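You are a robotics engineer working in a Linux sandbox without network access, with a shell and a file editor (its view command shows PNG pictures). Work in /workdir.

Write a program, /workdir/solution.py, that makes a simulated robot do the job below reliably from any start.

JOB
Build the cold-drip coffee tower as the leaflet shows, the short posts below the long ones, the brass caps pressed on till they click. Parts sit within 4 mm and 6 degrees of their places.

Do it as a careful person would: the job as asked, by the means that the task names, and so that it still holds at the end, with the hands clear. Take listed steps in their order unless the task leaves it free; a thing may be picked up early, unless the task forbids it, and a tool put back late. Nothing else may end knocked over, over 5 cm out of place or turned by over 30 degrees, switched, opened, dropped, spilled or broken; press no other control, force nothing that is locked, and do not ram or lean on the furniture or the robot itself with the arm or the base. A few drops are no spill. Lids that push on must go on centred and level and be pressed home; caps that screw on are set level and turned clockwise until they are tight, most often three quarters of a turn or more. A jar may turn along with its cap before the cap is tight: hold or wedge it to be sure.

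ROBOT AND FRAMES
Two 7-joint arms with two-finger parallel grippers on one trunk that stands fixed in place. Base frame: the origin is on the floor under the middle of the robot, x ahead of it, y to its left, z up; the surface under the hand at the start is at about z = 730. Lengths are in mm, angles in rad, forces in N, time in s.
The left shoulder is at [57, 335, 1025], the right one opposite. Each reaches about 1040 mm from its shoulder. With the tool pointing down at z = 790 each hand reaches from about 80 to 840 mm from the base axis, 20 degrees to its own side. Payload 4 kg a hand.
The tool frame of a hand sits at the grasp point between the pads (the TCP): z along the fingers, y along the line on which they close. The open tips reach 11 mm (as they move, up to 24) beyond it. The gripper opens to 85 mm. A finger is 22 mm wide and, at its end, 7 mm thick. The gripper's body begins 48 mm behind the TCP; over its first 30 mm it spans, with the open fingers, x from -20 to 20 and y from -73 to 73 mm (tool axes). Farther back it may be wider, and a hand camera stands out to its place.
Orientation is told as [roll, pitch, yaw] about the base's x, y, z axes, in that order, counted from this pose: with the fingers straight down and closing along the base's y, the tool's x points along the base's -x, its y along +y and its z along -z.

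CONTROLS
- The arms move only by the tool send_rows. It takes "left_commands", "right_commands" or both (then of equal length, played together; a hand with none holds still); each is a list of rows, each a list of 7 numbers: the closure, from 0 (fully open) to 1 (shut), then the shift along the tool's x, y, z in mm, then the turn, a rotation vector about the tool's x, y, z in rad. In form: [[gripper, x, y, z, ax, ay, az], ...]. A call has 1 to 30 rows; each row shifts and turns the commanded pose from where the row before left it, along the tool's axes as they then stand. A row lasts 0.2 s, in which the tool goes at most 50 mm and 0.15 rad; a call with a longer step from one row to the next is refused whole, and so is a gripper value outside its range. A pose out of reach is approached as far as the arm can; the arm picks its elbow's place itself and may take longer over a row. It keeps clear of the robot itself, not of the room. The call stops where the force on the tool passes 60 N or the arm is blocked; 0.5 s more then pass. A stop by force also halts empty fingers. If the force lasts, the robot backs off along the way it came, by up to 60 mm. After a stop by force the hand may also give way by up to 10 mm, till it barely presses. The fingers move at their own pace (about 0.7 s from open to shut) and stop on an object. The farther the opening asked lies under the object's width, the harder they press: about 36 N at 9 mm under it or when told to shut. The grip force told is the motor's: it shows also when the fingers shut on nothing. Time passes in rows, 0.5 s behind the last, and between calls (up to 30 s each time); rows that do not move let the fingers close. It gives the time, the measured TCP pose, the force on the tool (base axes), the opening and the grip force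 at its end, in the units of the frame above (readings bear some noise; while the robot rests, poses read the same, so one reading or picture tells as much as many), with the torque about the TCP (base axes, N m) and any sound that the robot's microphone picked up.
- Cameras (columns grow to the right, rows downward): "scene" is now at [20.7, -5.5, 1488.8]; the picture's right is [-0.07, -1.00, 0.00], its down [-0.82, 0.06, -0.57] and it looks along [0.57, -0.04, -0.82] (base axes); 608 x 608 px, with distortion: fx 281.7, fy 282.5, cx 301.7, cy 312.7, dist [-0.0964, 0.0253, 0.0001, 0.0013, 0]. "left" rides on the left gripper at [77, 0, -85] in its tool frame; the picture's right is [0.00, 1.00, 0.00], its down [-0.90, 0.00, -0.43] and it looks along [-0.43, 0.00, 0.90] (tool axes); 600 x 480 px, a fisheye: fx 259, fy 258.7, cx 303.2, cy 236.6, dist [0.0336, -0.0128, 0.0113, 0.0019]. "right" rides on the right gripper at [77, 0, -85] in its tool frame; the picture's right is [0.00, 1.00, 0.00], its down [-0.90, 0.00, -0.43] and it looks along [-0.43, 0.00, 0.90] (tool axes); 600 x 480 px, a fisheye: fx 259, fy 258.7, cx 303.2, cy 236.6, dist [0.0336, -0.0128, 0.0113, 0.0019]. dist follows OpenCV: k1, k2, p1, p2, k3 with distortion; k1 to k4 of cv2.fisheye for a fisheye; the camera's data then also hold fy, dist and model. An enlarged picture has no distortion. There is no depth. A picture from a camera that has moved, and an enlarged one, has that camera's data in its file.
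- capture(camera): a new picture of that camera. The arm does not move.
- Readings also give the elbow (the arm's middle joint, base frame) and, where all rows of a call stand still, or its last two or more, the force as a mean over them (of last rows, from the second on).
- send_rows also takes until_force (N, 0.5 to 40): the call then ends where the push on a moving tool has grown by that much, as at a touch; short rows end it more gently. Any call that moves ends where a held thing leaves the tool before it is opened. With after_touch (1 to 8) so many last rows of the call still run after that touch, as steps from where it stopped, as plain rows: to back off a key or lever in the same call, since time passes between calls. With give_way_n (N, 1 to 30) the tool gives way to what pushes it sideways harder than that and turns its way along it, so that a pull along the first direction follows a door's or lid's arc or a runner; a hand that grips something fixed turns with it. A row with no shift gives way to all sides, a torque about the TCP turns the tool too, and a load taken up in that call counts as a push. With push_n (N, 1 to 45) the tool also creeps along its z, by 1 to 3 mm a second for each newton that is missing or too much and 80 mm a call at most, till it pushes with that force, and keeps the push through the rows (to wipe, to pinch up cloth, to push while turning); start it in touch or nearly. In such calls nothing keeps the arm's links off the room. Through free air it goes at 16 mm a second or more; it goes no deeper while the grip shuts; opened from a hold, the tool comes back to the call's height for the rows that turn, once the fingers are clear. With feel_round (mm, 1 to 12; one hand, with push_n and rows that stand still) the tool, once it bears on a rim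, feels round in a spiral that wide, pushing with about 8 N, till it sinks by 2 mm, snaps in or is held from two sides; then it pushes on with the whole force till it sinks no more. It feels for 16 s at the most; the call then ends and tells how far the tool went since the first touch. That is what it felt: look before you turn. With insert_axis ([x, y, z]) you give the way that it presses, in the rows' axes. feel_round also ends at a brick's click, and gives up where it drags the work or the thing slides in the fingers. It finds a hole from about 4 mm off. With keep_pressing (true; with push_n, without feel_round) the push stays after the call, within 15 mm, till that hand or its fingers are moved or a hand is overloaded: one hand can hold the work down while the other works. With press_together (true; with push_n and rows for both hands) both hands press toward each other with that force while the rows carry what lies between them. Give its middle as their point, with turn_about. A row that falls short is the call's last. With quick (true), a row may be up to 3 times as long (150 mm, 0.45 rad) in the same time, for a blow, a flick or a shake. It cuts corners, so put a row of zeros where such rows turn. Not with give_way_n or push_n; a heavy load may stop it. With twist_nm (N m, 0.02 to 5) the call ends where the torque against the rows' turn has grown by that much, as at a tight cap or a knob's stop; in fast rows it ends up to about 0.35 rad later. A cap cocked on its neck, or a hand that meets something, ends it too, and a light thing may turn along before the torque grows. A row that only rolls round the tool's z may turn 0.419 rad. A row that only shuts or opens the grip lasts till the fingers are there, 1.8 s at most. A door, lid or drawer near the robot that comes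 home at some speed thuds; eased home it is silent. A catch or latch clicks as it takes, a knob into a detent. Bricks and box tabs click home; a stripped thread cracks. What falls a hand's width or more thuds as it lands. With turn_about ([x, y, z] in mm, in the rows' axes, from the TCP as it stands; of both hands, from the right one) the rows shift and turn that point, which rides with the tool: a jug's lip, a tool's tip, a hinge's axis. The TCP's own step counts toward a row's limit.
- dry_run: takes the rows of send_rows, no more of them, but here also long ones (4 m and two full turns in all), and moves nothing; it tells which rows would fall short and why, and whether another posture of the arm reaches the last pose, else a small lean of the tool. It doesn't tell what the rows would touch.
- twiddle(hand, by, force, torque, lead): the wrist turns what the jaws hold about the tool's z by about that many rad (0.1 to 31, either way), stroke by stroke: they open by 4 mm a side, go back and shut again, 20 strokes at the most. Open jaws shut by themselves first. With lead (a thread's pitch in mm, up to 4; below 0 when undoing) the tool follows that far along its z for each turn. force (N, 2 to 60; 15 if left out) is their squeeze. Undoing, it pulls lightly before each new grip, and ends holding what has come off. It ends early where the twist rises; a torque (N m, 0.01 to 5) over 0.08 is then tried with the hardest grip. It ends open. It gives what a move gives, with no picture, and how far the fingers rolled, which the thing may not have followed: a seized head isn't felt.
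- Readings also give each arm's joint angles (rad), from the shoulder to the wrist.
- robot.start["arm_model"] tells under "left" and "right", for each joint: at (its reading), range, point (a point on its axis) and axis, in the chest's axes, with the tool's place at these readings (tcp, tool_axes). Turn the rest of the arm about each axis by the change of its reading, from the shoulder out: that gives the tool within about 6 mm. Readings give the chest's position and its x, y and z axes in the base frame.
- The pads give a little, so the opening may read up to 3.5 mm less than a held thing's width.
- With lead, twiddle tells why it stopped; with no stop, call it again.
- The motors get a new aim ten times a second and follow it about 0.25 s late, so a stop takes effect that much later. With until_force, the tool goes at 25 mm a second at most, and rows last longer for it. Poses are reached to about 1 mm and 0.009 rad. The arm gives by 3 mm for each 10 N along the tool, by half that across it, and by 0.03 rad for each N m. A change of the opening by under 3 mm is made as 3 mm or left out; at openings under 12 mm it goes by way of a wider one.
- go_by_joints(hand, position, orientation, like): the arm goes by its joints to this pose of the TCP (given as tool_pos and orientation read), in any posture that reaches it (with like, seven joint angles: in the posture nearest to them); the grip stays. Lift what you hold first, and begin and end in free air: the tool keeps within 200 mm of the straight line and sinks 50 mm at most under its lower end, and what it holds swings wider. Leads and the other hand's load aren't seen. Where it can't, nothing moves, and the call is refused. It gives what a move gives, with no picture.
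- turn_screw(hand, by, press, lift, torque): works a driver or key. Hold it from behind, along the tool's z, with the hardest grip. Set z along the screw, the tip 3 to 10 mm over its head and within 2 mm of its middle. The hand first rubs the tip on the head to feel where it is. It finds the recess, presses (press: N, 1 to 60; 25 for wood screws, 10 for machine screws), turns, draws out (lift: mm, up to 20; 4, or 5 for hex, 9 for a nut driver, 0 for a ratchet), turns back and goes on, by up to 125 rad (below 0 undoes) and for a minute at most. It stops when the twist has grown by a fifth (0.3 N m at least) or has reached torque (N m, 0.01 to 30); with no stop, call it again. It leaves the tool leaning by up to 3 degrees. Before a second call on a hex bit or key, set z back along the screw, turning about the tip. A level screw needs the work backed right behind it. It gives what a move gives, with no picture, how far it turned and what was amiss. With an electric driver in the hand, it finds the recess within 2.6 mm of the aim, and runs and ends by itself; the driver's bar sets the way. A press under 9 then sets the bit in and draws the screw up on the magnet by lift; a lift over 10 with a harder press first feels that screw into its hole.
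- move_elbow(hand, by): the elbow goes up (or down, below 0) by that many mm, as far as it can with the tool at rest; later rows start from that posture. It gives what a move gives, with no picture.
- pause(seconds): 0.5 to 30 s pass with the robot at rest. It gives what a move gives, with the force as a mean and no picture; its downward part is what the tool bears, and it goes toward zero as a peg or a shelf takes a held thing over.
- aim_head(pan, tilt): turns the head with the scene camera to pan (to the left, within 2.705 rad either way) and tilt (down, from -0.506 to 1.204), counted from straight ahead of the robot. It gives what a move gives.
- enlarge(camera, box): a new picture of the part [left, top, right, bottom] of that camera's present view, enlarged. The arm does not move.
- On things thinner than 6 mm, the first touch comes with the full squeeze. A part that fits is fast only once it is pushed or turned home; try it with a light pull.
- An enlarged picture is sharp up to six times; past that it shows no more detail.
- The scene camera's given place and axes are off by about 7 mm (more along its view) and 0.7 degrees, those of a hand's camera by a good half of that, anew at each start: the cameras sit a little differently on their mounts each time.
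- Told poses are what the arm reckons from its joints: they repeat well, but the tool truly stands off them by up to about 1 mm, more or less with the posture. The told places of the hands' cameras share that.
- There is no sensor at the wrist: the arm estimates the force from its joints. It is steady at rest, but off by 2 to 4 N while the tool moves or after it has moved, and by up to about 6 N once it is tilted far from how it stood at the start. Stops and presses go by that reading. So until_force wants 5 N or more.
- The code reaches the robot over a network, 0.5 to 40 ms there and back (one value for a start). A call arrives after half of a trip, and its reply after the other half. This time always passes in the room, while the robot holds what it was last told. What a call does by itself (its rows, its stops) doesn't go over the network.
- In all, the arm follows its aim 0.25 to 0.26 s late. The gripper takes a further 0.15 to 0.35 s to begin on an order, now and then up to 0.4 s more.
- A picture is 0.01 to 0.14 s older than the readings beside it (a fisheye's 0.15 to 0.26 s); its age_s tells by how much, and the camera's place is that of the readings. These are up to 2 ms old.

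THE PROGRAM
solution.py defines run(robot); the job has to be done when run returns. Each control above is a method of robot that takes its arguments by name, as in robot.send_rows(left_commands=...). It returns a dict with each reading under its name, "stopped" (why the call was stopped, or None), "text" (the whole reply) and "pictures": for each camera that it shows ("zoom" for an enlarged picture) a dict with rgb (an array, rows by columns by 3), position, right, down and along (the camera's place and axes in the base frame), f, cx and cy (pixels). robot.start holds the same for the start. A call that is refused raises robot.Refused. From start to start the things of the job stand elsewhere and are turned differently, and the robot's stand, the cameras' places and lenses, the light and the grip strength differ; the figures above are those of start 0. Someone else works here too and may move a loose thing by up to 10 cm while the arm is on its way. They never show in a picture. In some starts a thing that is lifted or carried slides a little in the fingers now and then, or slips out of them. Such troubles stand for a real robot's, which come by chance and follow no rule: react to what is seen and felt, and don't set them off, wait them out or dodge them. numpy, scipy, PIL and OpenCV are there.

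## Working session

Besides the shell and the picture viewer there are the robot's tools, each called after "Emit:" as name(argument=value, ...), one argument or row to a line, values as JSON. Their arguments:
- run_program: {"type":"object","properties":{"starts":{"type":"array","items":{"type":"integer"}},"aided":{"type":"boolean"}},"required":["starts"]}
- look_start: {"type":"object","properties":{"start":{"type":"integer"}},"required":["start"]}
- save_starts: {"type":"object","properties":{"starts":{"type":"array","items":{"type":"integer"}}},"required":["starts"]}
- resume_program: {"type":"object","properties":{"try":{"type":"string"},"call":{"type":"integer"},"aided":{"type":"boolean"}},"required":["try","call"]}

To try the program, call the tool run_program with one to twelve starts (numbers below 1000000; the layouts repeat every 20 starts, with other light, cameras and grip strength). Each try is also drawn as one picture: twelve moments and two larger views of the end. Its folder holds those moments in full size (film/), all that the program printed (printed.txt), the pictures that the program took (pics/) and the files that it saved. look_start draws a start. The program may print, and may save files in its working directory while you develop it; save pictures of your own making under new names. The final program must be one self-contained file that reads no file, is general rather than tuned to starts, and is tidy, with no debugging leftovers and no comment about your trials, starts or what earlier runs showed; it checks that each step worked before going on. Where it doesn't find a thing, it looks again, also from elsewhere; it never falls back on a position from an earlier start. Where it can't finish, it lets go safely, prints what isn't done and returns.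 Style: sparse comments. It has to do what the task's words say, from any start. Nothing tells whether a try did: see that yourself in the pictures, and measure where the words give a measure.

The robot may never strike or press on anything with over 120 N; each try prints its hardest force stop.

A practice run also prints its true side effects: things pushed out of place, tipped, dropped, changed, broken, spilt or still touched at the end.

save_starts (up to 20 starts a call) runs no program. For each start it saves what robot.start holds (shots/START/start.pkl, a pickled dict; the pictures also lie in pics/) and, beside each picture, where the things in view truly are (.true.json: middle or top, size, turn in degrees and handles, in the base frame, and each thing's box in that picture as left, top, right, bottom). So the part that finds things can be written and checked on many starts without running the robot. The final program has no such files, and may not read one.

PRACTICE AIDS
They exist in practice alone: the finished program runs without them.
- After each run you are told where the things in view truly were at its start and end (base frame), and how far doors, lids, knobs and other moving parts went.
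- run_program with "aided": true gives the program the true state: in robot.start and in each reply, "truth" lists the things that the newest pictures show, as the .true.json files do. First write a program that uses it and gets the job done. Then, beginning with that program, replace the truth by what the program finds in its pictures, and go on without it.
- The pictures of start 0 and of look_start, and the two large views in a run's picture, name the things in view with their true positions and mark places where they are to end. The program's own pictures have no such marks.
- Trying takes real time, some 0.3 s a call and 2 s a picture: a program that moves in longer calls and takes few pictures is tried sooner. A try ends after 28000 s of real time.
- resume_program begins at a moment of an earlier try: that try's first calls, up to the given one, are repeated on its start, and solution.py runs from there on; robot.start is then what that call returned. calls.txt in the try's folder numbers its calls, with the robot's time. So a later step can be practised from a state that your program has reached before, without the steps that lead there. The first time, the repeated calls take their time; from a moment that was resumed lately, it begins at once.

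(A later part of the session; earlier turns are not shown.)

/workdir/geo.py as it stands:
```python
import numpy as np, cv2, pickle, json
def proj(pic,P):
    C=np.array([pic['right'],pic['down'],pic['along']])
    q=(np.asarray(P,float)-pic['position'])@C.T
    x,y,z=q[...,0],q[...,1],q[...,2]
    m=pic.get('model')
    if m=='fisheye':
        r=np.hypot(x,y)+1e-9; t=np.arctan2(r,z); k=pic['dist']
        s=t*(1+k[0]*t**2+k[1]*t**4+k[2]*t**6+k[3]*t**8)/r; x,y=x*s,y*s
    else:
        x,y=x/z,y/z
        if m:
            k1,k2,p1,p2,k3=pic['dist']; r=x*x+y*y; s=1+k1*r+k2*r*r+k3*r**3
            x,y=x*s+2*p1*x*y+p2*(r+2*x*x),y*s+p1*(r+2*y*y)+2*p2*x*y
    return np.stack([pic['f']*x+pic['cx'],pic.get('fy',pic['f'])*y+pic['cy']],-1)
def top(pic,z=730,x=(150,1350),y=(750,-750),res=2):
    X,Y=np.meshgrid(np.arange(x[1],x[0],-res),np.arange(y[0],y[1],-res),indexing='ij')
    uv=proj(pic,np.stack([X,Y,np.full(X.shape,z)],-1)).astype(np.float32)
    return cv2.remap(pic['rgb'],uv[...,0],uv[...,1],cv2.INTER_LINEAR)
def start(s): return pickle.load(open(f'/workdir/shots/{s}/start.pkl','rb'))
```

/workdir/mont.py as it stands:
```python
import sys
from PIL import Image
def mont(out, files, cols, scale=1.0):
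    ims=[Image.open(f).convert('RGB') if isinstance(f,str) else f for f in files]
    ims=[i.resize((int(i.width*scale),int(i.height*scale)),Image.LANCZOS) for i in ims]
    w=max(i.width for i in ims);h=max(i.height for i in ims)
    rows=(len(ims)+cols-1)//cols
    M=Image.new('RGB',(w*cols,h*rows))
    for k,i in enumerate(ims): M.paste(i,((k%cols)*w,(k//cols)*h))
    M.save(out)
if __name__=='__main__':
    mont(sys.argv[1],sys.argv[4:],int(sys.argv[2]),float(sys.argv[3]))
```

View /workdir/my/a.png

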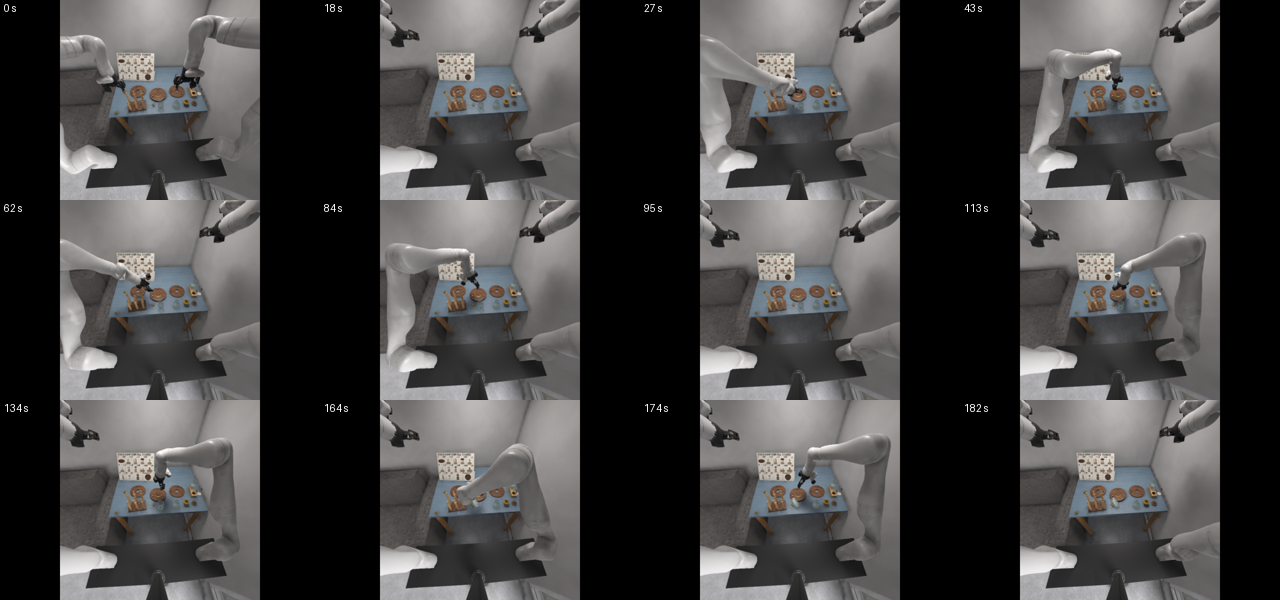

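```bash
cd /workdir; mkdir -p src
cat > src/1_geometry.py <<'EOF'
"""Builds the cold-drip coffee tower. Lengths are in mm, angles in rad, forces in N."""
import heapq
from dataclasses import dataclass, field

import cv2
import numpy as np
from scipy.optimize import least_squares
from scipy.spatial.transform import Rotation

UP = np.array([0.0, 0.0, 1.0])
FINGERS_DOWN = np.diag([-1.0, 1.0, -1.0])
TABLE_Z = 730.0


class Trouble(Exception):
    """A step did not work."""


# ---------------------------------------------------------------- geometry

def unit(v):
    return v / np.maximum(np.linalg.norm(v, axis=-1, keepdims=True), 1e-9)


def turn(axis, angle):
    """Rotation matrices about coordinate axis 0, 1 or 2."""
    angle = np.asarray(angle, float)
    i, j = (axis + 1) % 3, (axis + 2) % 3
    m = np.zeros(angle.shape + (3, 3))
    m[..., axis, axis] = 1
    m[..., i, i] = m[..., j, j] = np.cos(angle)
    m[..., j, i] = np.sin(angle)
    m[..., i, j] = -np.sin(angle)
    return m


def pose(place=(0, 0, 0), axes=np.eye(3)):
    place, axes = np.asarray(place, float), np.asarray(axes, float)
    m = np.zeros(np.broadcast_shapes(place.shape[:-1], axes.shape[:-2]) + (4, 4))
    m[..., :3, :3], m[..., :3, 3], m[..., 3, 3] = axes, place, 1
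    return m


def spun(angle):
    return pose(axes=turn(2, angle))


def shifted(frame, by):
    return pose(by) @ frame


def raised(frame, height):
    return shifted(frame, np.multiply.outer(height, UP))


def nudge(step):
    """The pose for three shifts and a rotation vector."""
    return pose(step[:3], Rotation.from_rotvec(step[3:6]).as_matrix())


def inverse(frame):
    return np.linalg.inv(frame)


def carry(frame, points):
    return points @ np.swapaxes(frame[..., :3, :3], -1, -2) + frame[..., None, :3, 3]


def rotation_between(a, b):
    return Rotation.from_matrix(a[:3, :3].T @ b[:3, :3]).as_rotvec()


def yaw_of(frame):
    return np.arctan2(frame[1, 0], frame[0, 0])


def tilt_of(frame):
    return np.arccos(np.clip(frame[2, 2], -1, 1))


def apart(a, b):
    """Level distance of two poses."""
    return np.linalg.norm(a[:2, 3] - b[:2, 3])


def leaning(heading, lean, spin=np.pi):
    """Tool axes with the fingers leaning toward heading; a spin of pi has the camera on top."""
    return turn(2, heading) @ turn(1, -np.asarray(lean)) @ FINGERS_DOWN @ turn(2, spin)


EOF
cat > src/2_arm.py <<'EOF'
# ---------------------------------------------------------------- the arms' shape

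JOINT_LIMITS = np.array([[-3.05, -2.19, -3.05, 0.04, -3.05, -2.04, -3.05],
                         [3.05, 2.19, 3.05, 2.53, 3.05, 2.04, 3.05]])
JOINT_OFFSETS = np.array([[60, 330, 896.4], [0, 5.4, 128.4], [0, 6.4, 210.4], [0, -6.4, 210.4],
                          [0, -6.4, 208.4], [0, -0.3, 105.9], [0, 0, 167.5]])
UPPER_ARM, FOREARM, HAND = 420.8, 314.3, 309.55
TOOL_IN_FLANGE = np.diag([-1.0, -1.0, 1.0])
FULL_GAP = 85.2


def forward(side, q):
    """The tool's pose and the joints' places; side is 1 for the left arm, -1 for the right."""
    axes, place, joints = np.eye(3), np.zeros(q.shape[:-1] + (3,)), []
    for i, offset in enumerate(JOINT_OFFSETS * [1, side, 1]):
        place = place + axes @ offset
        joints.append(place)
        axes = axes @ (turn(1, q[..., i]) if i % 2 else turn(2, (side if i else -side) * q[..., i]))
    return pose(place + 142.05 * axes[..., 2], axes @ TOOL_IN_FLANGE), np.stack(joints, -2)


def backward(side, tool, swivel, wrist_sign):
    """Joint angles for tool poses, the elbow swivelled outward from upright; NaN out of reach."""
    shoulder = np.array([59, side * 335, 1024.8])
    swivel = np.asarray(swivel)[..., None]
    wrist = tool[..., :3, 3] - HAND * tool[..., :3, 2]
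    with np.errstate(invalid='ignore'):
        for _ in range(3):
            span = np.linalg.norm(wrist - shoulder, axis=-1, keepdims=True)
            out = (wrist - shoulder) / span
            top = unit(UP - out[..., 2:] * out)
            along = (UPPER_ARM ** 2 - FOREARM ** 2 + span ** 2) / (2 * span)
            off = np.cos(swivel) * top + np.sin(swivel) * side * np.cross(top, out)
            upper = along * out + np.sqrt(UPPER_ARM ** 2 - along ** 2) * off
            a, b = np.arctan2(upper[..., 1], upper[..., 0]), np.arccos(upper[..., 2] / UPPER_ARM)
            axes = turn(2, a) @ turn(1, b)
            fore = np.einsum('...ji,...j->...i', axes, wrist - shoulder - upper)
            c, d = np.arctan2(fore[..., 1], fore[..., 0]), np.arccos(fore[..., 2] / FOREARM)
            m = np.swapaxes(axes @ turn(2, c) @ turn(1, d), -1, -2) @ tool[..., :3, :3] @ TOOL_IN_FLANGE
            s = wrist_sign
            q = np.stack([-side * a, b, side * c, d, side * np.arctan2(s * m[..., 1, 2], s * m[..., 0, 2]),
                          s * np.arccos(m[..., 2, 2]), side * np.arctan2(s * m[..., 2, 1], -s * m[..., 2, 0])], -1)
            wrist = wrist + tool[..., :3, 3] - forward(side, q)[0][..., :3, 3]
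    return q


def awkwardness(q):
    """A cost that grows toward joint limits and singular postures; infinite at them."""
    room = np.concatenate([np.minimum(q - JOINT_LIMITS[0], JOINT_LIMITS[1] - q),
                           q[..., 3:4] - 0.3, np.abs(q[..., 5:6]) - 0.1, q[..., 1:2] + 0.05], -1)
    cost = (np.maximum(0, 1 - room / 0.4) ** 2).sum(-1) * 6
    return np.where((room > 0.08).all(-1), cost, np.inf)


def tip_reach(gap):
    """How far the finger tips stand beyond the TCP."""
    return np.sqrt(57.15 ** 2 - (gap / 2 - 5.2) ** 2) - 32.6


def finger_balls(gap):
    """Balls (x, y, z, radius) in the tool frame that fill the fingers; the pads come first."""
    half, tip = gap / 2, tip_reach(gap)
    one = [(x, half + 3.3, tip - z, 3.4) for x in (-7.7, 0, 7.7) for z in (3.4, 11, 19, 27, 35)]
    one += [(x, half + 10, tip - z, 4) for x in (-3.5, 3.5) for z in (11, 22, 33)]
    one += [(x, half + y, tip - z, 8) for x in (-11, 11) for y, z in ((8, 45), (23, 48))]
    knee = np.array([half + 23, tip - 48]), np.array([56 + gap * 0.11, -64 - gap * 0.27])
    root = np.array([half + 8, tip - 45]), np.array([13, -80])
    for a, b in (knee, root):
        one += [(x, *(a + t * (b - a)), 9) for x in (-10, 10) for t in (0.33, 0.66, 1)]
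    one = np.array(one)
    return np.stack([one, one * [1, -1, 1, 1]], 1).reshape(-1, 4)


PAD_BALLS = 30
BODY_BALLS = np.array(
    [(0, y, -67, 21) for y in (-12, 12)] + [(0, y, -88, 22) for y in (-24, 0, 24)]
    + [(x, y, -112, 18) for x in (-14, 14) for y in (-16, 16)]
    + [(-40, y, z, 19) for y in (-10, 10) for z in (-97, -112)]
    + [(85, 0, -99, 22), (58, 0, -112, 9)] + [(60, y, -154, 20) for y in (-30, 0, 30)]
    + [(0, 0, z, 42) for z in (-135, -165, -195, -225)] + [(0, 0, -260, 52), (0, 0, -310, 64)], float)


def hand_balls(gap, load=None):
    return np.vstack([finger_balls(gap), BODY_BALLS] + ([] if load is None else [load]))


def link_balls(joints):
    shoulder, elbow, wrist = (joints[..., i:i + 1, :] for i in (1, 3, 5))
    t = np.linspace(0.2, 1, 5)[:, None]
    places = np.concatenate([shoulder + t * (elbow - shoulder), elbow + t[:-1] * (wrist - elbow)], -2)
    return places, np.array([54, 54, 54, 58, 64, 54, 50, 50, 54.0])


class Obstacles:
    """Boxes, cylinders (each a pose and sizes) and balls that a moving arm keeps clear of."""

    def __init__(self, boxes=(), cylinders=(), balls=np.zeros((0, 4))):
        self.boxes, self.cylinders, self.balls = list(boxes), list(cylinders), balls

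    def distance(self, points, reach=110):
        shape, points = points.shape[:-1], points.reshape(-1, 3).astype(np.float32)
        best = np.full(len(points), reach, np.float32)
        for frame, half in self.boxes:
            over = np.abs(carry(inverse(frame).astype(np.float32), points)) - np.float32(half)
            best = np.minimum(best, np.linalg.norm(np.maximum(over, 0), axis=1) + np.minimum(over.max(1), 0))
        for frame, radius, low, high in self.cylinders:
            middle = frame[:3, 3] + frame[:3, 2] * (low + high) / 2
            offset = points - middle.astype(np.float32)
            square = np.einsum('ij,ij->i', offset, offset)
            near = np.flatnonzero(square < (np.hypot(radius, (high - low) / 2) + reach) ** 2)
            z = offset[near] @ frame[:3, 2]
            side, end = np.sqrt(np.maximum(square[near] - z * z, 0)) - radius, np.abs(z) - (high - low) / 2
            gap = np.hypot(np.maximum(side, 0), np.maximum(end, 0)) + np.minimum(np.maximum(side, end), 0)
            best[near] = np.minimum(best[near], gap)
        for ball in self.balls.astype(np.float32):
            offset = points - ball[:3]
            best = np.minimum(best, np.sqrt(np.einsum('ij,ij->i', offset, offset)) - ball[3])
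        return best.reshape(shape)

    def hand_clearance(self, tools, balls):
        return (self.distance(carry(tools, balls[:, :3])) - balls[:, 3]).min(-1)

    def link_clearance(self, joints):
        places, radii = link_balls(joints)
        return (self.distance(places) - radii).min(-1)

    def clearance(self, side, q, balls):
        tools, joints = forward(side, q)
        return np.minimum(self.hand_clearance(tools, balls), self.link_clearance(joints))


def find_route(side, start, goal, balls, obstacles, rest):
    """Postures from start to goal whose straight joint moves keep clear of the obstacles."""
    ends = obstacles.clearance(side, np.array([start, goal]), balls)
    end_places = forward(side, np.array([start, goal]))[0][:, :3, 3]

    def is_free(a, b, margin):
        q = np.linspace(a, b, int(np.abs(b - a) @ [70, 70, 50, 50, 30, 30, 10]) + 3)
        away = np.linalg.norm(forward(side, q)[0][:, None, :3, 3] - end_places, axis=-1)
        needed = np.minimum(margin, (ends - 1.5 + 0.15 * away).min(-1))
        return all((obstacles.clearance(side, q[k::4], balls) >= needed[k::4]).all() for k in range(min(4, len(q))))

    rng = np.random.default_rng(0)
    for margin, count in ((25, 0), (25, 40), (20, 120), (10, 200)):
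        blend = start + rng.random((count, 1)) * (goal - start)
        lifted = blend + rng.random((count, 1)) * (rest - blend) * [0.3, 1, 0.3, 0.5, 0, 0.3, 0]
        extra = np.clip(lifted + rng.normal(0, 0.15, (count, 7)), *(JOINT_LIMITS * 0.97))
        extra[:, 3] = np.maximum(extra[:, 3], 0.4)
        if count:
            extra = extra[obstacles.clearance(side, extra, balls) > margin + 5]
        nodes = np.vstack([start, goal, extra])
        cost = np.abs(nodes[:, None] - nodes).max(-1) + 0.1 * np.abs(nodes[:, None] - nodes).sum(-1) + 0.3
        heap, done = [(0.0, 0.0, [0])], set()
        while heap:
            _, spent, path = heapq.heappop(heap)
            last = path[-1]
            if last in done or (len(path) > 1 and not is_free(nodes[path[-2]], nodes[last], margin)):
                continue
            if last == 1:
                return list(nodes[path])
            done.add(last)
            for k in set(range(len(nodes))) - done:
                heapq.heappush(heap, (spent + cost[last, k] + cost[k, 1], spent + cost[last, k], path + [k]))
    raise Trouble('no clear way for the arm')


def short_legs(side, a, b):
    """Splits a joint move till the tool stays near the straight line of each leg."""
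    places = forward(side, np.linspace(a, b, 15))[0][:, :3, 3]
    sag = min(places[0, 2], places[-1, 2]) - places[:, 2].min()
    if sag < 25 and np.linalg.norm(places - np.linspace(places[0], places[-1], 15), axis=1).max() < 100:
        return [b]
    return short_legs(side, a, (a + b) / 2) + short_legs(side, (a + b) / 2, b)


EOF
cat > build.sh <<'EOF'
#!/bin/bash
cd /workdir; cat src/[0-9]*.py > solution.py
for d in "$@"; do cat dev/$d.py >> solution.py; done
python3 -m py_compile solution.py
EOF
chmod +x build.sh; mkdir -p dev; cat > dev/survey.py <<'EOF'
import pickle
def go(robot,h,q):
    s=1 if h=='left' else -1
    T=forward(s,np.array(q,float))[0]
    r=robot.go_by_joints(hand=h,position=T[:3,3].tolist(),orientation=Rotation.from_matrix(T[:3,:3]@FINGERS_DOWN).as_euler('xyz').tolist(),like=list(map(float,q)))
    if r['stopped']: print(r['text'])
    return r
def run(robot):
    log=[]
    go(robot,'left',[-.2,.2,0,1.25,0,.7,1.2]); r=go(robot,'right',[0.05,.2,0,1.25,0,.7,1.2])
    robot.aim_head(pan=0,tilt=.92);robot.pause(seconds=.5)
    log.append(robot.capture(camera='scene')['pictures']['scene'])
    for v in (205,300):
        for u in (130,240,350):
            log.append(robot.enlarge(camera='scene',box=[u,v,u+125,v+125])['pictures']['zoom'])
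    pickle.dump(log,open('log.pkl','wb'))
EOF
./build.sh survey; python3 - <<'EOF'
from solution import *
from geo import *
for s in range(20):
    st=start(s)
    out=[]
    for h,sg,g in(('left',1,[-.2,.2,0,1.25,0,.7,1.2]),('right',-1,[0.05,.2,0,1.25,0,.7,1.2])):
        q=np.linspace(st[h+'_joint angles'],g,20);T,J=forward(sg,q);b=hand_balls(85);P=carry(T,b[:,:3]);L,r=link_balls(J)
        y=np.minimum((P[...,1]-b[:,3]).min(1),(L[...,1]-r).min(1))
        out+=[int(y[0]),int(y.min()),int(T[:,2,3].min()),int((T[:,1,3]*sg).min())]
    print(s,out,end='; ')
T=pose([600,-50,900],leaning(.3,.5));q=backward(-1,T,.2,1);print(q,forward(-1,q)[0]-T)
EOF
```

```text
0 [184, 184, 1005, 259, -478, -478, 1073, 185]; 1 [134, 134, 1026, 208, -417, -417, 1055, 158]; 2 [116, 116, 1012, 190, -496, -496, 1018, 222]; 3 [219, 218, 1000, 293, -418, -418, 1009, 160]; 4 [186, 186, 1031, 261, -451, -451, 1048, 204]; 5 [141, 141, 982, 215, -467, -467, 1033, 217]; 6 [132, 132, 986, 207, -388, -395, 1040, 119]; 7 [108, 108, 1047, 182, -448, -448, 1015, 184]; 8 [198, 198, 1057, 273, -458, -458, 995, 200]; 9 [179, 179, 1029, 254, -407, -407, 1058, 161]; 10 [148, 148, 1050, 223, -544, -544, 1079, 230]; 11 [185, 185, 1060, 260, -387, -395, 1080, 127]; 12 [197, 197, 1016, 271, -425, -425, 1086, 157]; 13 [88, 88, 1066, 162, -456, -456, 1033, 255]; 14 [149, 149, 1053, 224, -441, -441, 1035, 182]; 15 [152, 152, 999, 227, -383, -395, 1074, 108]; 16 [168, 168, 1048, 243, -398, -398, 1025, 138]; 17 [221, 221, 1077, 296, -385, -395, 1036, 111]; 18 [116, 116, 1013, 191, -476, -476, 1005, 211]; 19 [170, 170, 1012, 360, -386, -395, 1039, 114]; [ 0.30687021  0.60140738 -0.34202901  1.71241096  0.74241198  0.46344507
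 -0.85312966] [[ 1.11022302e-16 -1.66533454e-16 -1.11022302e-16 -4.47865220e-04]
 [-1.11022302e-16 -2.22044605e-16  1.11022302e-16  1.32500710e-04]
 [-1.66533454e-16 -4.65464874e-17  1.11022302e-16 -1.08060639e-05]
 [ 0.00000000e+00  0.00000000e+00  0.00000000e+00  0.00000000e+00]]
```

```bash
cd /workdir; cat > src/3_seeing.py <<'EOF'
# ---------------------------------------------------------------- pictures

class View:
    """A picture and its camera; fix is the calibrated step from the told pose to the true one."""

    def __init__(self, picture, fix, balls=np.zeros((0, 4))):
        self.picture, self.balls = picture, balls
        axes = Rotation.from_matrix(np.array([picture[k] for k in ('right', 'down', 'along')]).T).as_matrix()
        self.told = pose(picture['position'], axes)
        self.frame = self.told @ nudge(fix)
        self.image = cv2.GaussianBlur(np.sqrt(picture['rgb'].astype(np.float32) + 8) * 20, (0, 0), 0.7)

    @property
    def eye(self):
        return self.frame[:3, 3]

    def project(self, points):
        p = self.picture
        x, y, z = np.moveaxis((points - self.eye) @ self.frame[:3, :3], -1, 0)
        if p.get('model') == 'fisheye':
            off = np.hypot(x, y) + 1e-9
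            angle = np.minimum(np.arctan2(off, z), 1.5)
            scale = angle * np.polyval([*p['dist'][::-1], 1], angle ** 2) / off
            x, y = x * scale, y * scale
        else:
            x, y = x / np.maximum(z, 1e-3), y / np.maximum(z, 1e-3)
            if 'dist' in p:
                k1, k2, p1, p2, k3 = p['dist']
                r = x * x + y * y
                s = np.polyval([k3, k2, k1, 1], r)
                x, y = x * s + 2 * p1 * x * y + p2 * (r + 2 * x * x), y * s + p1 * (r + 2 * y * y) + 2 * p2 * x * y
        return np.stack([p['f'] * x + p['cx'], p.get('fy', p['f']) * y + p['cy']], -1)

    def shows(self, pixels, border=3):
        height, width = self.image.shape[:2]
        inside = ((pixels > border) & (pixels < [width - 1 - border, height - 1 - border])).all(-1)
        if self.picture.get('model') == 'fisheye':
            inside &= np.linalg.norm(pixels - [self.picture['cx'], self.picture['cy']], axis=-1) < 295 - border
        return inside

    def scale(self, point):
        """Pixels to the millimetre at a point."""
        return self.picture['f'] / max((point - self.eye) @ self.frame[:3, 2], 0.6 * np.linalg.norm(point - self.eye))

    def past_hands(self, points):
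        """Which points the robot's own balls do not hide."""
        rays = points - self.eye
        length = np.linalg.norm(rays, axis=1, keepdims=True)
        centres, radii = self.balls[:, :3] - self.eye, self.balls[:, 3] + 2.2
        along = np.clip(rays / length @ centres.T, 0, length)
        miss = (centres ** 2).sum(1) - 2 * along * (rays / length @ centres.T) + along ** 2
        return ~((miss < radii ** 2) & (np.linalg.norm(centres, axis=1) > radii + 5)).any(1)


def sample(image, pixels):
    """Bilinear samples for a two-dimensional array of pixel places."""
    pixels = np.clip(pixels, -50, 5000).astype(np.float32)
    return cv2.remap(image, pixels[..., 0], pixels[..., 1], cv2.INTER_LINEAR, borderMode=cv2.BORDER_REPLICATE)


EOF
cat > dev/cal.py <<'EOF'
import pickle
def go(robot,h,q):
    s=1 if h=='left' else -1
    T=forward(s,np.array(q,float))[0]
    r=robot.go_by_joints(hand=h,position=T[:3,3].tolist(),orientation=Rotation.from_matrix(T[:3,:3]@FINGERS_DOWN).as_euler('xyz').tolist(),like=list(map(float,q)))
    if r['stopped']: print(r['text'])
    return r
def run(robot):
    log=[];B=np.array([640,-45,755.])
    park={'left':np.array([-.2,.2,0,1.25,0,.7,1.2]),'right':np.array([0.05,.2,0,1.25,0,.7,1.2])}
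    for h in park: go(robot,h,park[h])
    obs=Obstacles([(pose([600,0,730]),[400,500,90]),(pose([520,160,730]),[60,100,185]),(pose([1000,200,730]),[130,220,300]),(pose([0,-1520,1000]),[2000,1000,2000])])
    for h,sg in(('left',1),('right',-1)):
        q0=park[h]
        for k,(hd,ln,sp,d) in enumerate([(-.6,.6,1,150),(-.6,.3,1,85),(-.6,.3,.5,110),(-.6,.2,1.5,110),(-1.2,.6,1,120),(-1.0,.3,.2,120),(0,0,0,0)]):
            R=leaning(sg*hd,ln,sp*np.pi);T=pose(B-R[:,2]*d+[0,0,40],R)
            q=backward(sg,T,.1,1) if d else park[h]
            route=find_route(sg,q0,q,hand_balls(85),obs,park[h])
            for a,b in zip(route,route[1:]):
                for c in short_legs(sg,a,b): r=go(robot,h,c)
            q0=q
            if not d: break
            for w in ((0,.5,1) if k in(1,4) else (1,)):
                if w: r=robot.pause(seconds=w)
                if w==1:
                    pic=robot.capture(camera=h)['pictures'][h];log.append(dict(cam=h,w=w,pic=pic,read={k:v for k,v in r.items() if k!='pictures'}))
                u,v=View(dict(robot.start['pictures'][h],**{}),np.zeros(6)).project(carry(View(robot.start['pictures'][h],np.zeros(6)).told@inverse(pose(robot.start[h+'_tool_pos'],FINGERS_DOWN))@inverse(T@inverse(pose(robot.start[h+'_tool_pos'],FINGERS_DOWN))@View(robot.start['pictures'][h],np.zeros(6)).told@inverse(pose(robot.start[h+'_tool_pos'],FINGERS_DOWN))),B[None]))[0]
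                pic=robot.enlarge(camera=h,box=[int(u-105),int(v-105),int(u+105),int(v+105)])['pictures']['zoom']
                log.append(dict(cam=h,w=w,pic=pic,read={k:v for k,v in r.items() if k!='pictures'}))
    pickle.dump(log,open('log.pkl','wb'))
EOF
python3 - <<'EOF'
s=open('/workdir/dev/cal.py').read()
i=s.index("                u,v=View(dict");j=s.index("                pic=robot.enlarge")
s=s[:i]+"                u,v=View(robot.start['pictures'][h],np.zeros(6)).project(carry(pose(robot.start[h+'_tool_pos'],FINGERS_DOWN)@inverse(T),B[None]))[0]\n"+s[j:]
open('/workdir/dev/cal.py','w').write(s)
EOF
./build.sh cal; python3 - <<'EOF'
from solution import *
from geo import start
import time
class Fake:
    start=start(0)
    def go_by_joints(s,**k): print(k['hand'],np.round(k['like'],2),np.round(k['position'])); return {'stopped':None}
    def pause(s,**k): return {}
    def capture(s,camera): return s.start
    def enlarge(s,**k): return {'pictures':{'zoom':print(k['box'])}}
t=time.time();run(Fake());print(time.time()-t)
EOF
rm -f log.pkl
```

```text
left [-0.2   0.2   0.    1.25  0.    0.7   1.2 ] [ 702.  459. 1306.]
right [0.05 0.2  0.   1.25 0.   0.7  1.2 ] [ 714. -296. 1306.]
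left [ 0.42  0.52 -0.19  1.82  0.34  0.22 -0.27] [570.   3. 919.]
[198, 109, 408, 319]
left [ 0.5   0.79 -0.14  1.28  0.13  0.78 -0.05] [619. -31. 876.]
[198, 121, 408, 331]
[198, 121, 408, 331]
[198, 121, 408, 331]
left [ 0.56  0.77 -0.12  1.06  0.11  0.68 -1.22] [ 690. -127. 1002.]
left [ 0.49  0.75 -0.14  1.28  0.12  0.82 -1.62] [613. -27. 900.]
[185, 99, 395, 309]
left [ 0.57  0.79 -0.11  0.95  0.09  0.82  0.08] [ 689. -127. 1010.]
left [ 0.51  0.84 -0.13  1.07  0.11  1.04  1.54] [622. -33. 903.]
[206, 99, 416, 309]
left [ 0.2   0.71 -0.15  1.55 -0.67  0.61  1.41] [615.  18. 894.]
[198, 119, 408, 329]
[198, 119, 408, 329]
[198, 119, 408, 329]
left [ 0.25  0.73 -0.09  1.22 -0.34  0.61 -0.94] [748.  37. 976.]
left [ 0.41  0.77 -0.14  1.22 -0.06  0.9  -1.98] [621. -15. 910.]
[190, 86, 400, 296]
left [-0.2   0.2   0.    1.25  0.    0.7   1.2 ] [ 702.  459. 1306.]
right [ 0.2   0.45 -0.22  1.95 -0.24  0.16  0.46] [570. -93. 919.]
[198, 107, 408, 317]
right [ 0.34  0.71 -0.15  1.46  0.08  0.68  0.11] [619. -59. 876.]
[197, 119, 407, 329]
[197, 119, 407, 329]
[197, 119, 407, 329]
right [ 0.33  0.66 -0.16  1.46  0.07  0.73  1.69] [613. -63. 900.]
[185, 98, 395, 308]
right [ 0.36  0.73 -0.14  1.28  0.08  0.94 -1.47] [622. -57. 903.]
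[206, 97, 416, 307]
right [ 0.02  0.67 -0.16  1.62 -0.71  0.68  1.6 ] [ 615. -108.  894.]
[198, 118, 408, 328]
[198, 118, 408, 328]
[198, 118, 408, 328]
right [ 0.25  0.69 -0.15  1.38 -0.11  0.85 -3.06] [621. -75. 910.]
[190, 85, 400, 295]
right [0.05 0.2  0.   1.25 0.   0.7  1.2 ] [ 714. -296. 1306.]
0.4290180206298828
```

```bash
cd /workdir; sed -i 's/(-1.0,.3,.2,120)/(-1.0,.3,.2*sg,120)/' dev/cal.py; ./build.sh cal
```

```text
(no output)
```

Emit:
run_program(
  starts=[0],
)

```text
start 0: the program ran to its end; ended at 129 s after 67 calls; force stops 0; side effects: none; picture: runs/006_start0/film.png
truly, at the start (base frame, mm): tower base middle [640.0, -45.0, 749.0], turned -90.0 degrees; glass carafe middle [494.0, -209.0, 773.0], turned -103.0 degrees; short post middle [478.0, 220.0, 808.0], turned -84.0 degrees; short post middle [484.0, 160.0, 808.0], turned -84.0 degrees; short post middle [491.0, 100.0, 808.0], turned -84.0 degrees; round shelf middle [705.0, 170.0, 736.0], turned -75.0 degrees; long post middle [537.0, 226.0, 828.0], turned -84.0 degrees; long post middle [544.0, 166.0, 828.0], turned -84.0 degrees; long post middle [551.0, 107.0, 828.0], turned -84.0 degrees; round shelf middle [678.0, -253.0, 736.0], turned -112.0 degrees; glass cylinder middle [480.0, -60.0, 775.0], turned 80.0 degrees; coffee filter middle [631.0, -492.0, 772.0], turned -9.0 degrees; drip valve middle [506.0, -307.0, 754.0], turned -166.0 degrees; water flask middle [687.0, -415.0, 811.0], turned -90.0 degrees; flask stopper middle [507.0, -396.0, 745.0], turned 8.0 degrees; brass cap middle [704.0, 313.0, 739.0], turned 169.0 degrees
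truly, at the end (base frame, mm): tower base middle [640.0, -45.0, 749.0], turned -90.0 degrees; glass carafe middle [494.0, -209.0, 773.0], turned -103.0 degrees; short post middle [478.0, 220.0, 808.0], turned -84.0 degrees; short post middle [484.0, 160.0, 808.0], turned -84.0 degrees; short post middle [491.0, 100.0, 808.0], turned -84.0 degrees; round shelf middle [705.0, 170.0, 736.0], turned -75.0 degrees; long post middle [537.0, 226.0, 828.0], turned -84.0 degrees; long post middle [544.0, 166.0, 828.0], turned -84.0 degrees; long post middle [551.0, 107.0, 828.0], turned -84.0 degrees; round shelf middle [678.0, -253.0, 736.0], turned -112.0 degrees; glass cylinder middle [480.0, -60.0, 775.0], turned 80.0 degrees; coffee filter middle [631.0, -492.0, 772.0], turned -9.0 degrees; drip valve middle [506.0, -307.0, 754.0], turned -166.0 degrees; water flask middle [687.0, -415.0, 811.0], turned -90.0 degrees; flask stopper middle [507.0, -396.0, 745.0], turned 8.0 degrees; brass cap middle [704.0, 313.0, 739.0], turned 169.0 degrees
```

```bash
cd /workdir; D=$(ls -d runs/* | tail -1); echo $D; ls -la $D/log.pkl; cat > cal1.py <<EOF
from solution import *
import pickle
log=pickle.load(open('$D/log.pkl','rb'))
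EOF
cat >> cal1.py <<'EOF'
def circ(c,r,n): a=np.arange(n)*2*np.pi/n; return np.array(c)+r*np.c_[np.cos(a),np.sin(a),0*a]
def model(m):
    x,y,yaw,Rb,zb,ro,zr,ri,pr,pz,r0,z=m
    return [circ([x,y,zb+z],Rb,90),circ([x,y,zr+z],ro,60),circ([x,y,zr+z],ri,60)]+[circ([x+pr*np.cos(yaw+k*2.0944),y+pr*np.sin(yaw+k*2.0944),pz+z],r0,16) for k in range(3)]
S=np.r_[1,1,1,.001,.001,.001]
def pr(v,X,P): v.frame=v.told@nudge(X[:6]*S); return v.project(P)
def edges(v,X,L):
    us=[pr(v,X,c) for c in model(X[6:])]
    t=np.vstack([np.roll(u,-1,0)-np.roll(u,1,0) for u in us]);u=np.vstack(us);n=unit(t[:,::-1]*[1,-1])
    k=np.arange(-L,L+.01,.1)
    sm=lambda o:sample(v.image,u[:,None]+n[:,None]*(k+o)[None,:,None])
    G=np.linalg.norm(sm(.5)-sm(-.5),axis=2);j=(G*np.exp(-k**2/2/(1.*L)**2)).argmax(1)
    return u+n*k[j][:,None],n
from mont import mont
from PIL import Image
ims=[]
for h in('left','right'):
    al=[(l['w'],View(l['pic'],np.zeros(6))) for l in log if l['cam']==h and 'dist' not in l['pic']]
    V=[v for w,v in al if w==1]
    X=np.r_[0,0,0,0,0,0,640,-45,0,88,748,38,753,35,64,767,4.8,0]
    for L in(20,20,16,12,8,6,4,3,3,2,2,2):
        O=[edges(v,X,L) for v in V]
        res=lambda X:np.concatenate([((pr(v,X,np.vstack(model(X[6:])))-u)*n).sum(1) for v,(u,n) in zip(V,O)])
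        fr=[0,1,2,3,4,5,6,7,8]+([10,11,12,13,14,15,16] if L<8 else []);E=np.eye(18)[fr];s=least_squares(lambda d:res(X+d@E),np.zeros(len(fr)),loss='cauchy',f_scale=L/4,x_scale='jac');X=X+s.x@E
    print(X.round(2).tolist(),np.median(abs(s.fun)))
    for w,v in al:
        u,n=edges(v,X,3)
        s=least_squares(lambda d:((pr(v,X,np.vstack(model(X[6:]))+d)-u)*n).sum(1),np.zeros(3),loss='cauchy',f_scale=.3);print(w,s.x.round(2),np.median(abs(s.fun)).round(2))
    np.save(f'my/fix0{h}.npy',X[:6]*S)
    for v in V[:2]:
        im=v.picture['rgb'].copy()
        for u in pr(v,X,np.vstack(model(X[6:]))): cv2.circle(im,tuple((u+.5).astype(int)),0,(0,255,0),-1)
        ims.append(Image.fromarray(im))
mont('my/a.png',ims[:2],2,1.3)
EOF
python3 cal1.py
```

```text
runs/006_start0
-rw-r--r-- 1 agent agent 32022506 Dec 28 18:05 runs/006_start0/log.pkl
[-0.5, -1.67, -5.2, -11.19, -6.0, 7.96, 640.26, -44.45, -0.01, 88.0, 746.45, 38.07, 752.47, 34.72, 64.15, 765.14, 5.03, 0.0] 0.19967211852339695
1 [ 0.04 -0.15 -0.02] 0.19
0 [ 0.09  0.22 -0.15] 0.18
0.5 [-0.04  0.01 -0.17] 0.18
1 [-0.04  0.01 -0.14] 0.18
1 [0.02 0.03 0.04] 0.21
1 [ 0.02 -0.04  0.23] 0.2
0 [-0.47 -0.12 -0.43] 0.23
0.5 [-0.01  0.06 -0.1 ] 0.21
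1 [-0.03  0.03 -0.11] 0.21
1 [-0.09  0.1   0.11] 0.26
[-0.25, 4.04, 2.43, -4.43, -3.09, 6.71, 640.43, -44.78, -0.01, 88.0, 747.22, 38.06, 753.29, 34.73, 64.14, 765.95, 5.03, 0.0] 0.19991302897749375
1 [ 0.11  0.02 -0.1 ] 0.17
0 [-0.02  0.17 -0.66] 0.14
0.5 [ 0.01  0.07 -0.02] 0.17
1 [-0.07  0.01 -0.07] 0.18
1 [-0.09  0.02  0.01] 0.16
1 [ 0.04 -0.1   0.09] 0.2
0 [ 0.69 -0.26 -0.18] 0.17
0.5 [ 0.07 -0.03 -0.09] 0.17
1 [ 0.08 -0.04 -0.13] 0.15
1 [-0.02  0.01  0.24] 0.23
```

```bash
cd /workdir
sed -i 's/X=np.r_\[0,0,0,0,0,0,640,-45,0,88,748,38,753,35,64,767,4.8,0\]/X=np.r_[0,0,0,0,0,0,640,-45,0,88,748,38,754,35,64,766.7,5,0]/; s/\[10,11,12,13,14,15,16\]/[9,10,11,12,13,16]/' cal1.py; python3 cal1.py | grep '^\['; cat > side.py <<'EOF'
from solution import *
import pickle
from mont import mont
from PIL import Image
fix=np.load('my/fix0left.npy')
log=pickle.load(open('runs/004_start0/log.pkl','rb'))
def side(i,P,w,h,k):
    v=View(log[i]['pic'],fix);P=np.array(P,float);d=unit((P-v.eye)*[1,1,0]);r=np.cross(d,UP)
    X,Z=np.meshgrid(np.arange(-w,w,1/k),np.arange(h,-8,-1/k))
    im=sample(log[i]['pic']['rgb'],v.project(P+X[...,None]*r+Z[...,None]*UP)).astype(float)
    lo,hi=np.percentile(im,[2,98]);im=np.clip((im-lo)/(hi-lo)*255,0,255).astype(np.uint8)
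    for x in range(-40,41,10):
        for z in range(0,int(h),10):
            cv2.drawMarker(im,(int((x+w)*k),int((h-z)*k)),(255,0,0),cv2.MARKER_CROSS,5)
            if x==0: cv2.putText(im,str(z),(0,int((h-z)*k)+4),0,.4,(255,255,0))
    print(i,np.linalg.norm((P-v.eye)[:2]).round(),(v.eye[2]-P[2]).round())
    return Image.fromarray(im)
print([(i,l['box']) for i,l in enumerate(log)])
mont('my/a.png',[side(1,[480,-60.5,730],42,97,5.5),side(7,[494,-209,730],42,97,5.5),side(11,[687,-415,756],46,116,4.7),side(8,[506,-307,730],33,56,7),side(9,[507,-396,730],33,56,7),side(10,[631,-492,730],42,97,4.5)],3)
EOF
python3 side.py
```

```text
[-0.48, -0.62, -5.78, -8.27, -6.14, 8.32, 640.1, -44.27, -0.01, 88.04, 747.0, 38.08, 753.09, 34.72, 64.0, 766.7, 5.0, 0.0] 0.28925630664210206
[-0.15, 4.61, 2.37, -2.7, -3.4, 6.51, 640.33, -44.88, -0.01, 87.91, 747.58, 38.01, 753.68, 34.69, 64.0, 766.7, 5.02, 0.0] 0.20296596946683904
[(0, None), (1, [253, 190, 403, 340]), (2, [172, 230, 272, 330]), (3, [149, 233, 229, 313]), (4, [383, 173, 463, 253]), (5, [326, 194, 466, 334]), (6, None), (7, [406, 170, 546, 310]), (8, [312, 200, 402, 290]), (9, [244, 213, 324, 293]), (10, [255, 253, 335, 333]), (11, [303, 259, 403, 359]), (12, None), (13, [187, 141, 367, 321]), (14, [187, 141, 367, 321]), (15, [187, 141, 367, 321]), (16, [187, 141, 367, 321])]
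1 204.0 89.0
7 186.0 89.0
11 434.0 63.0
8 224.0 89.0
9 277.0 89.0
10 434.0 89.0
```

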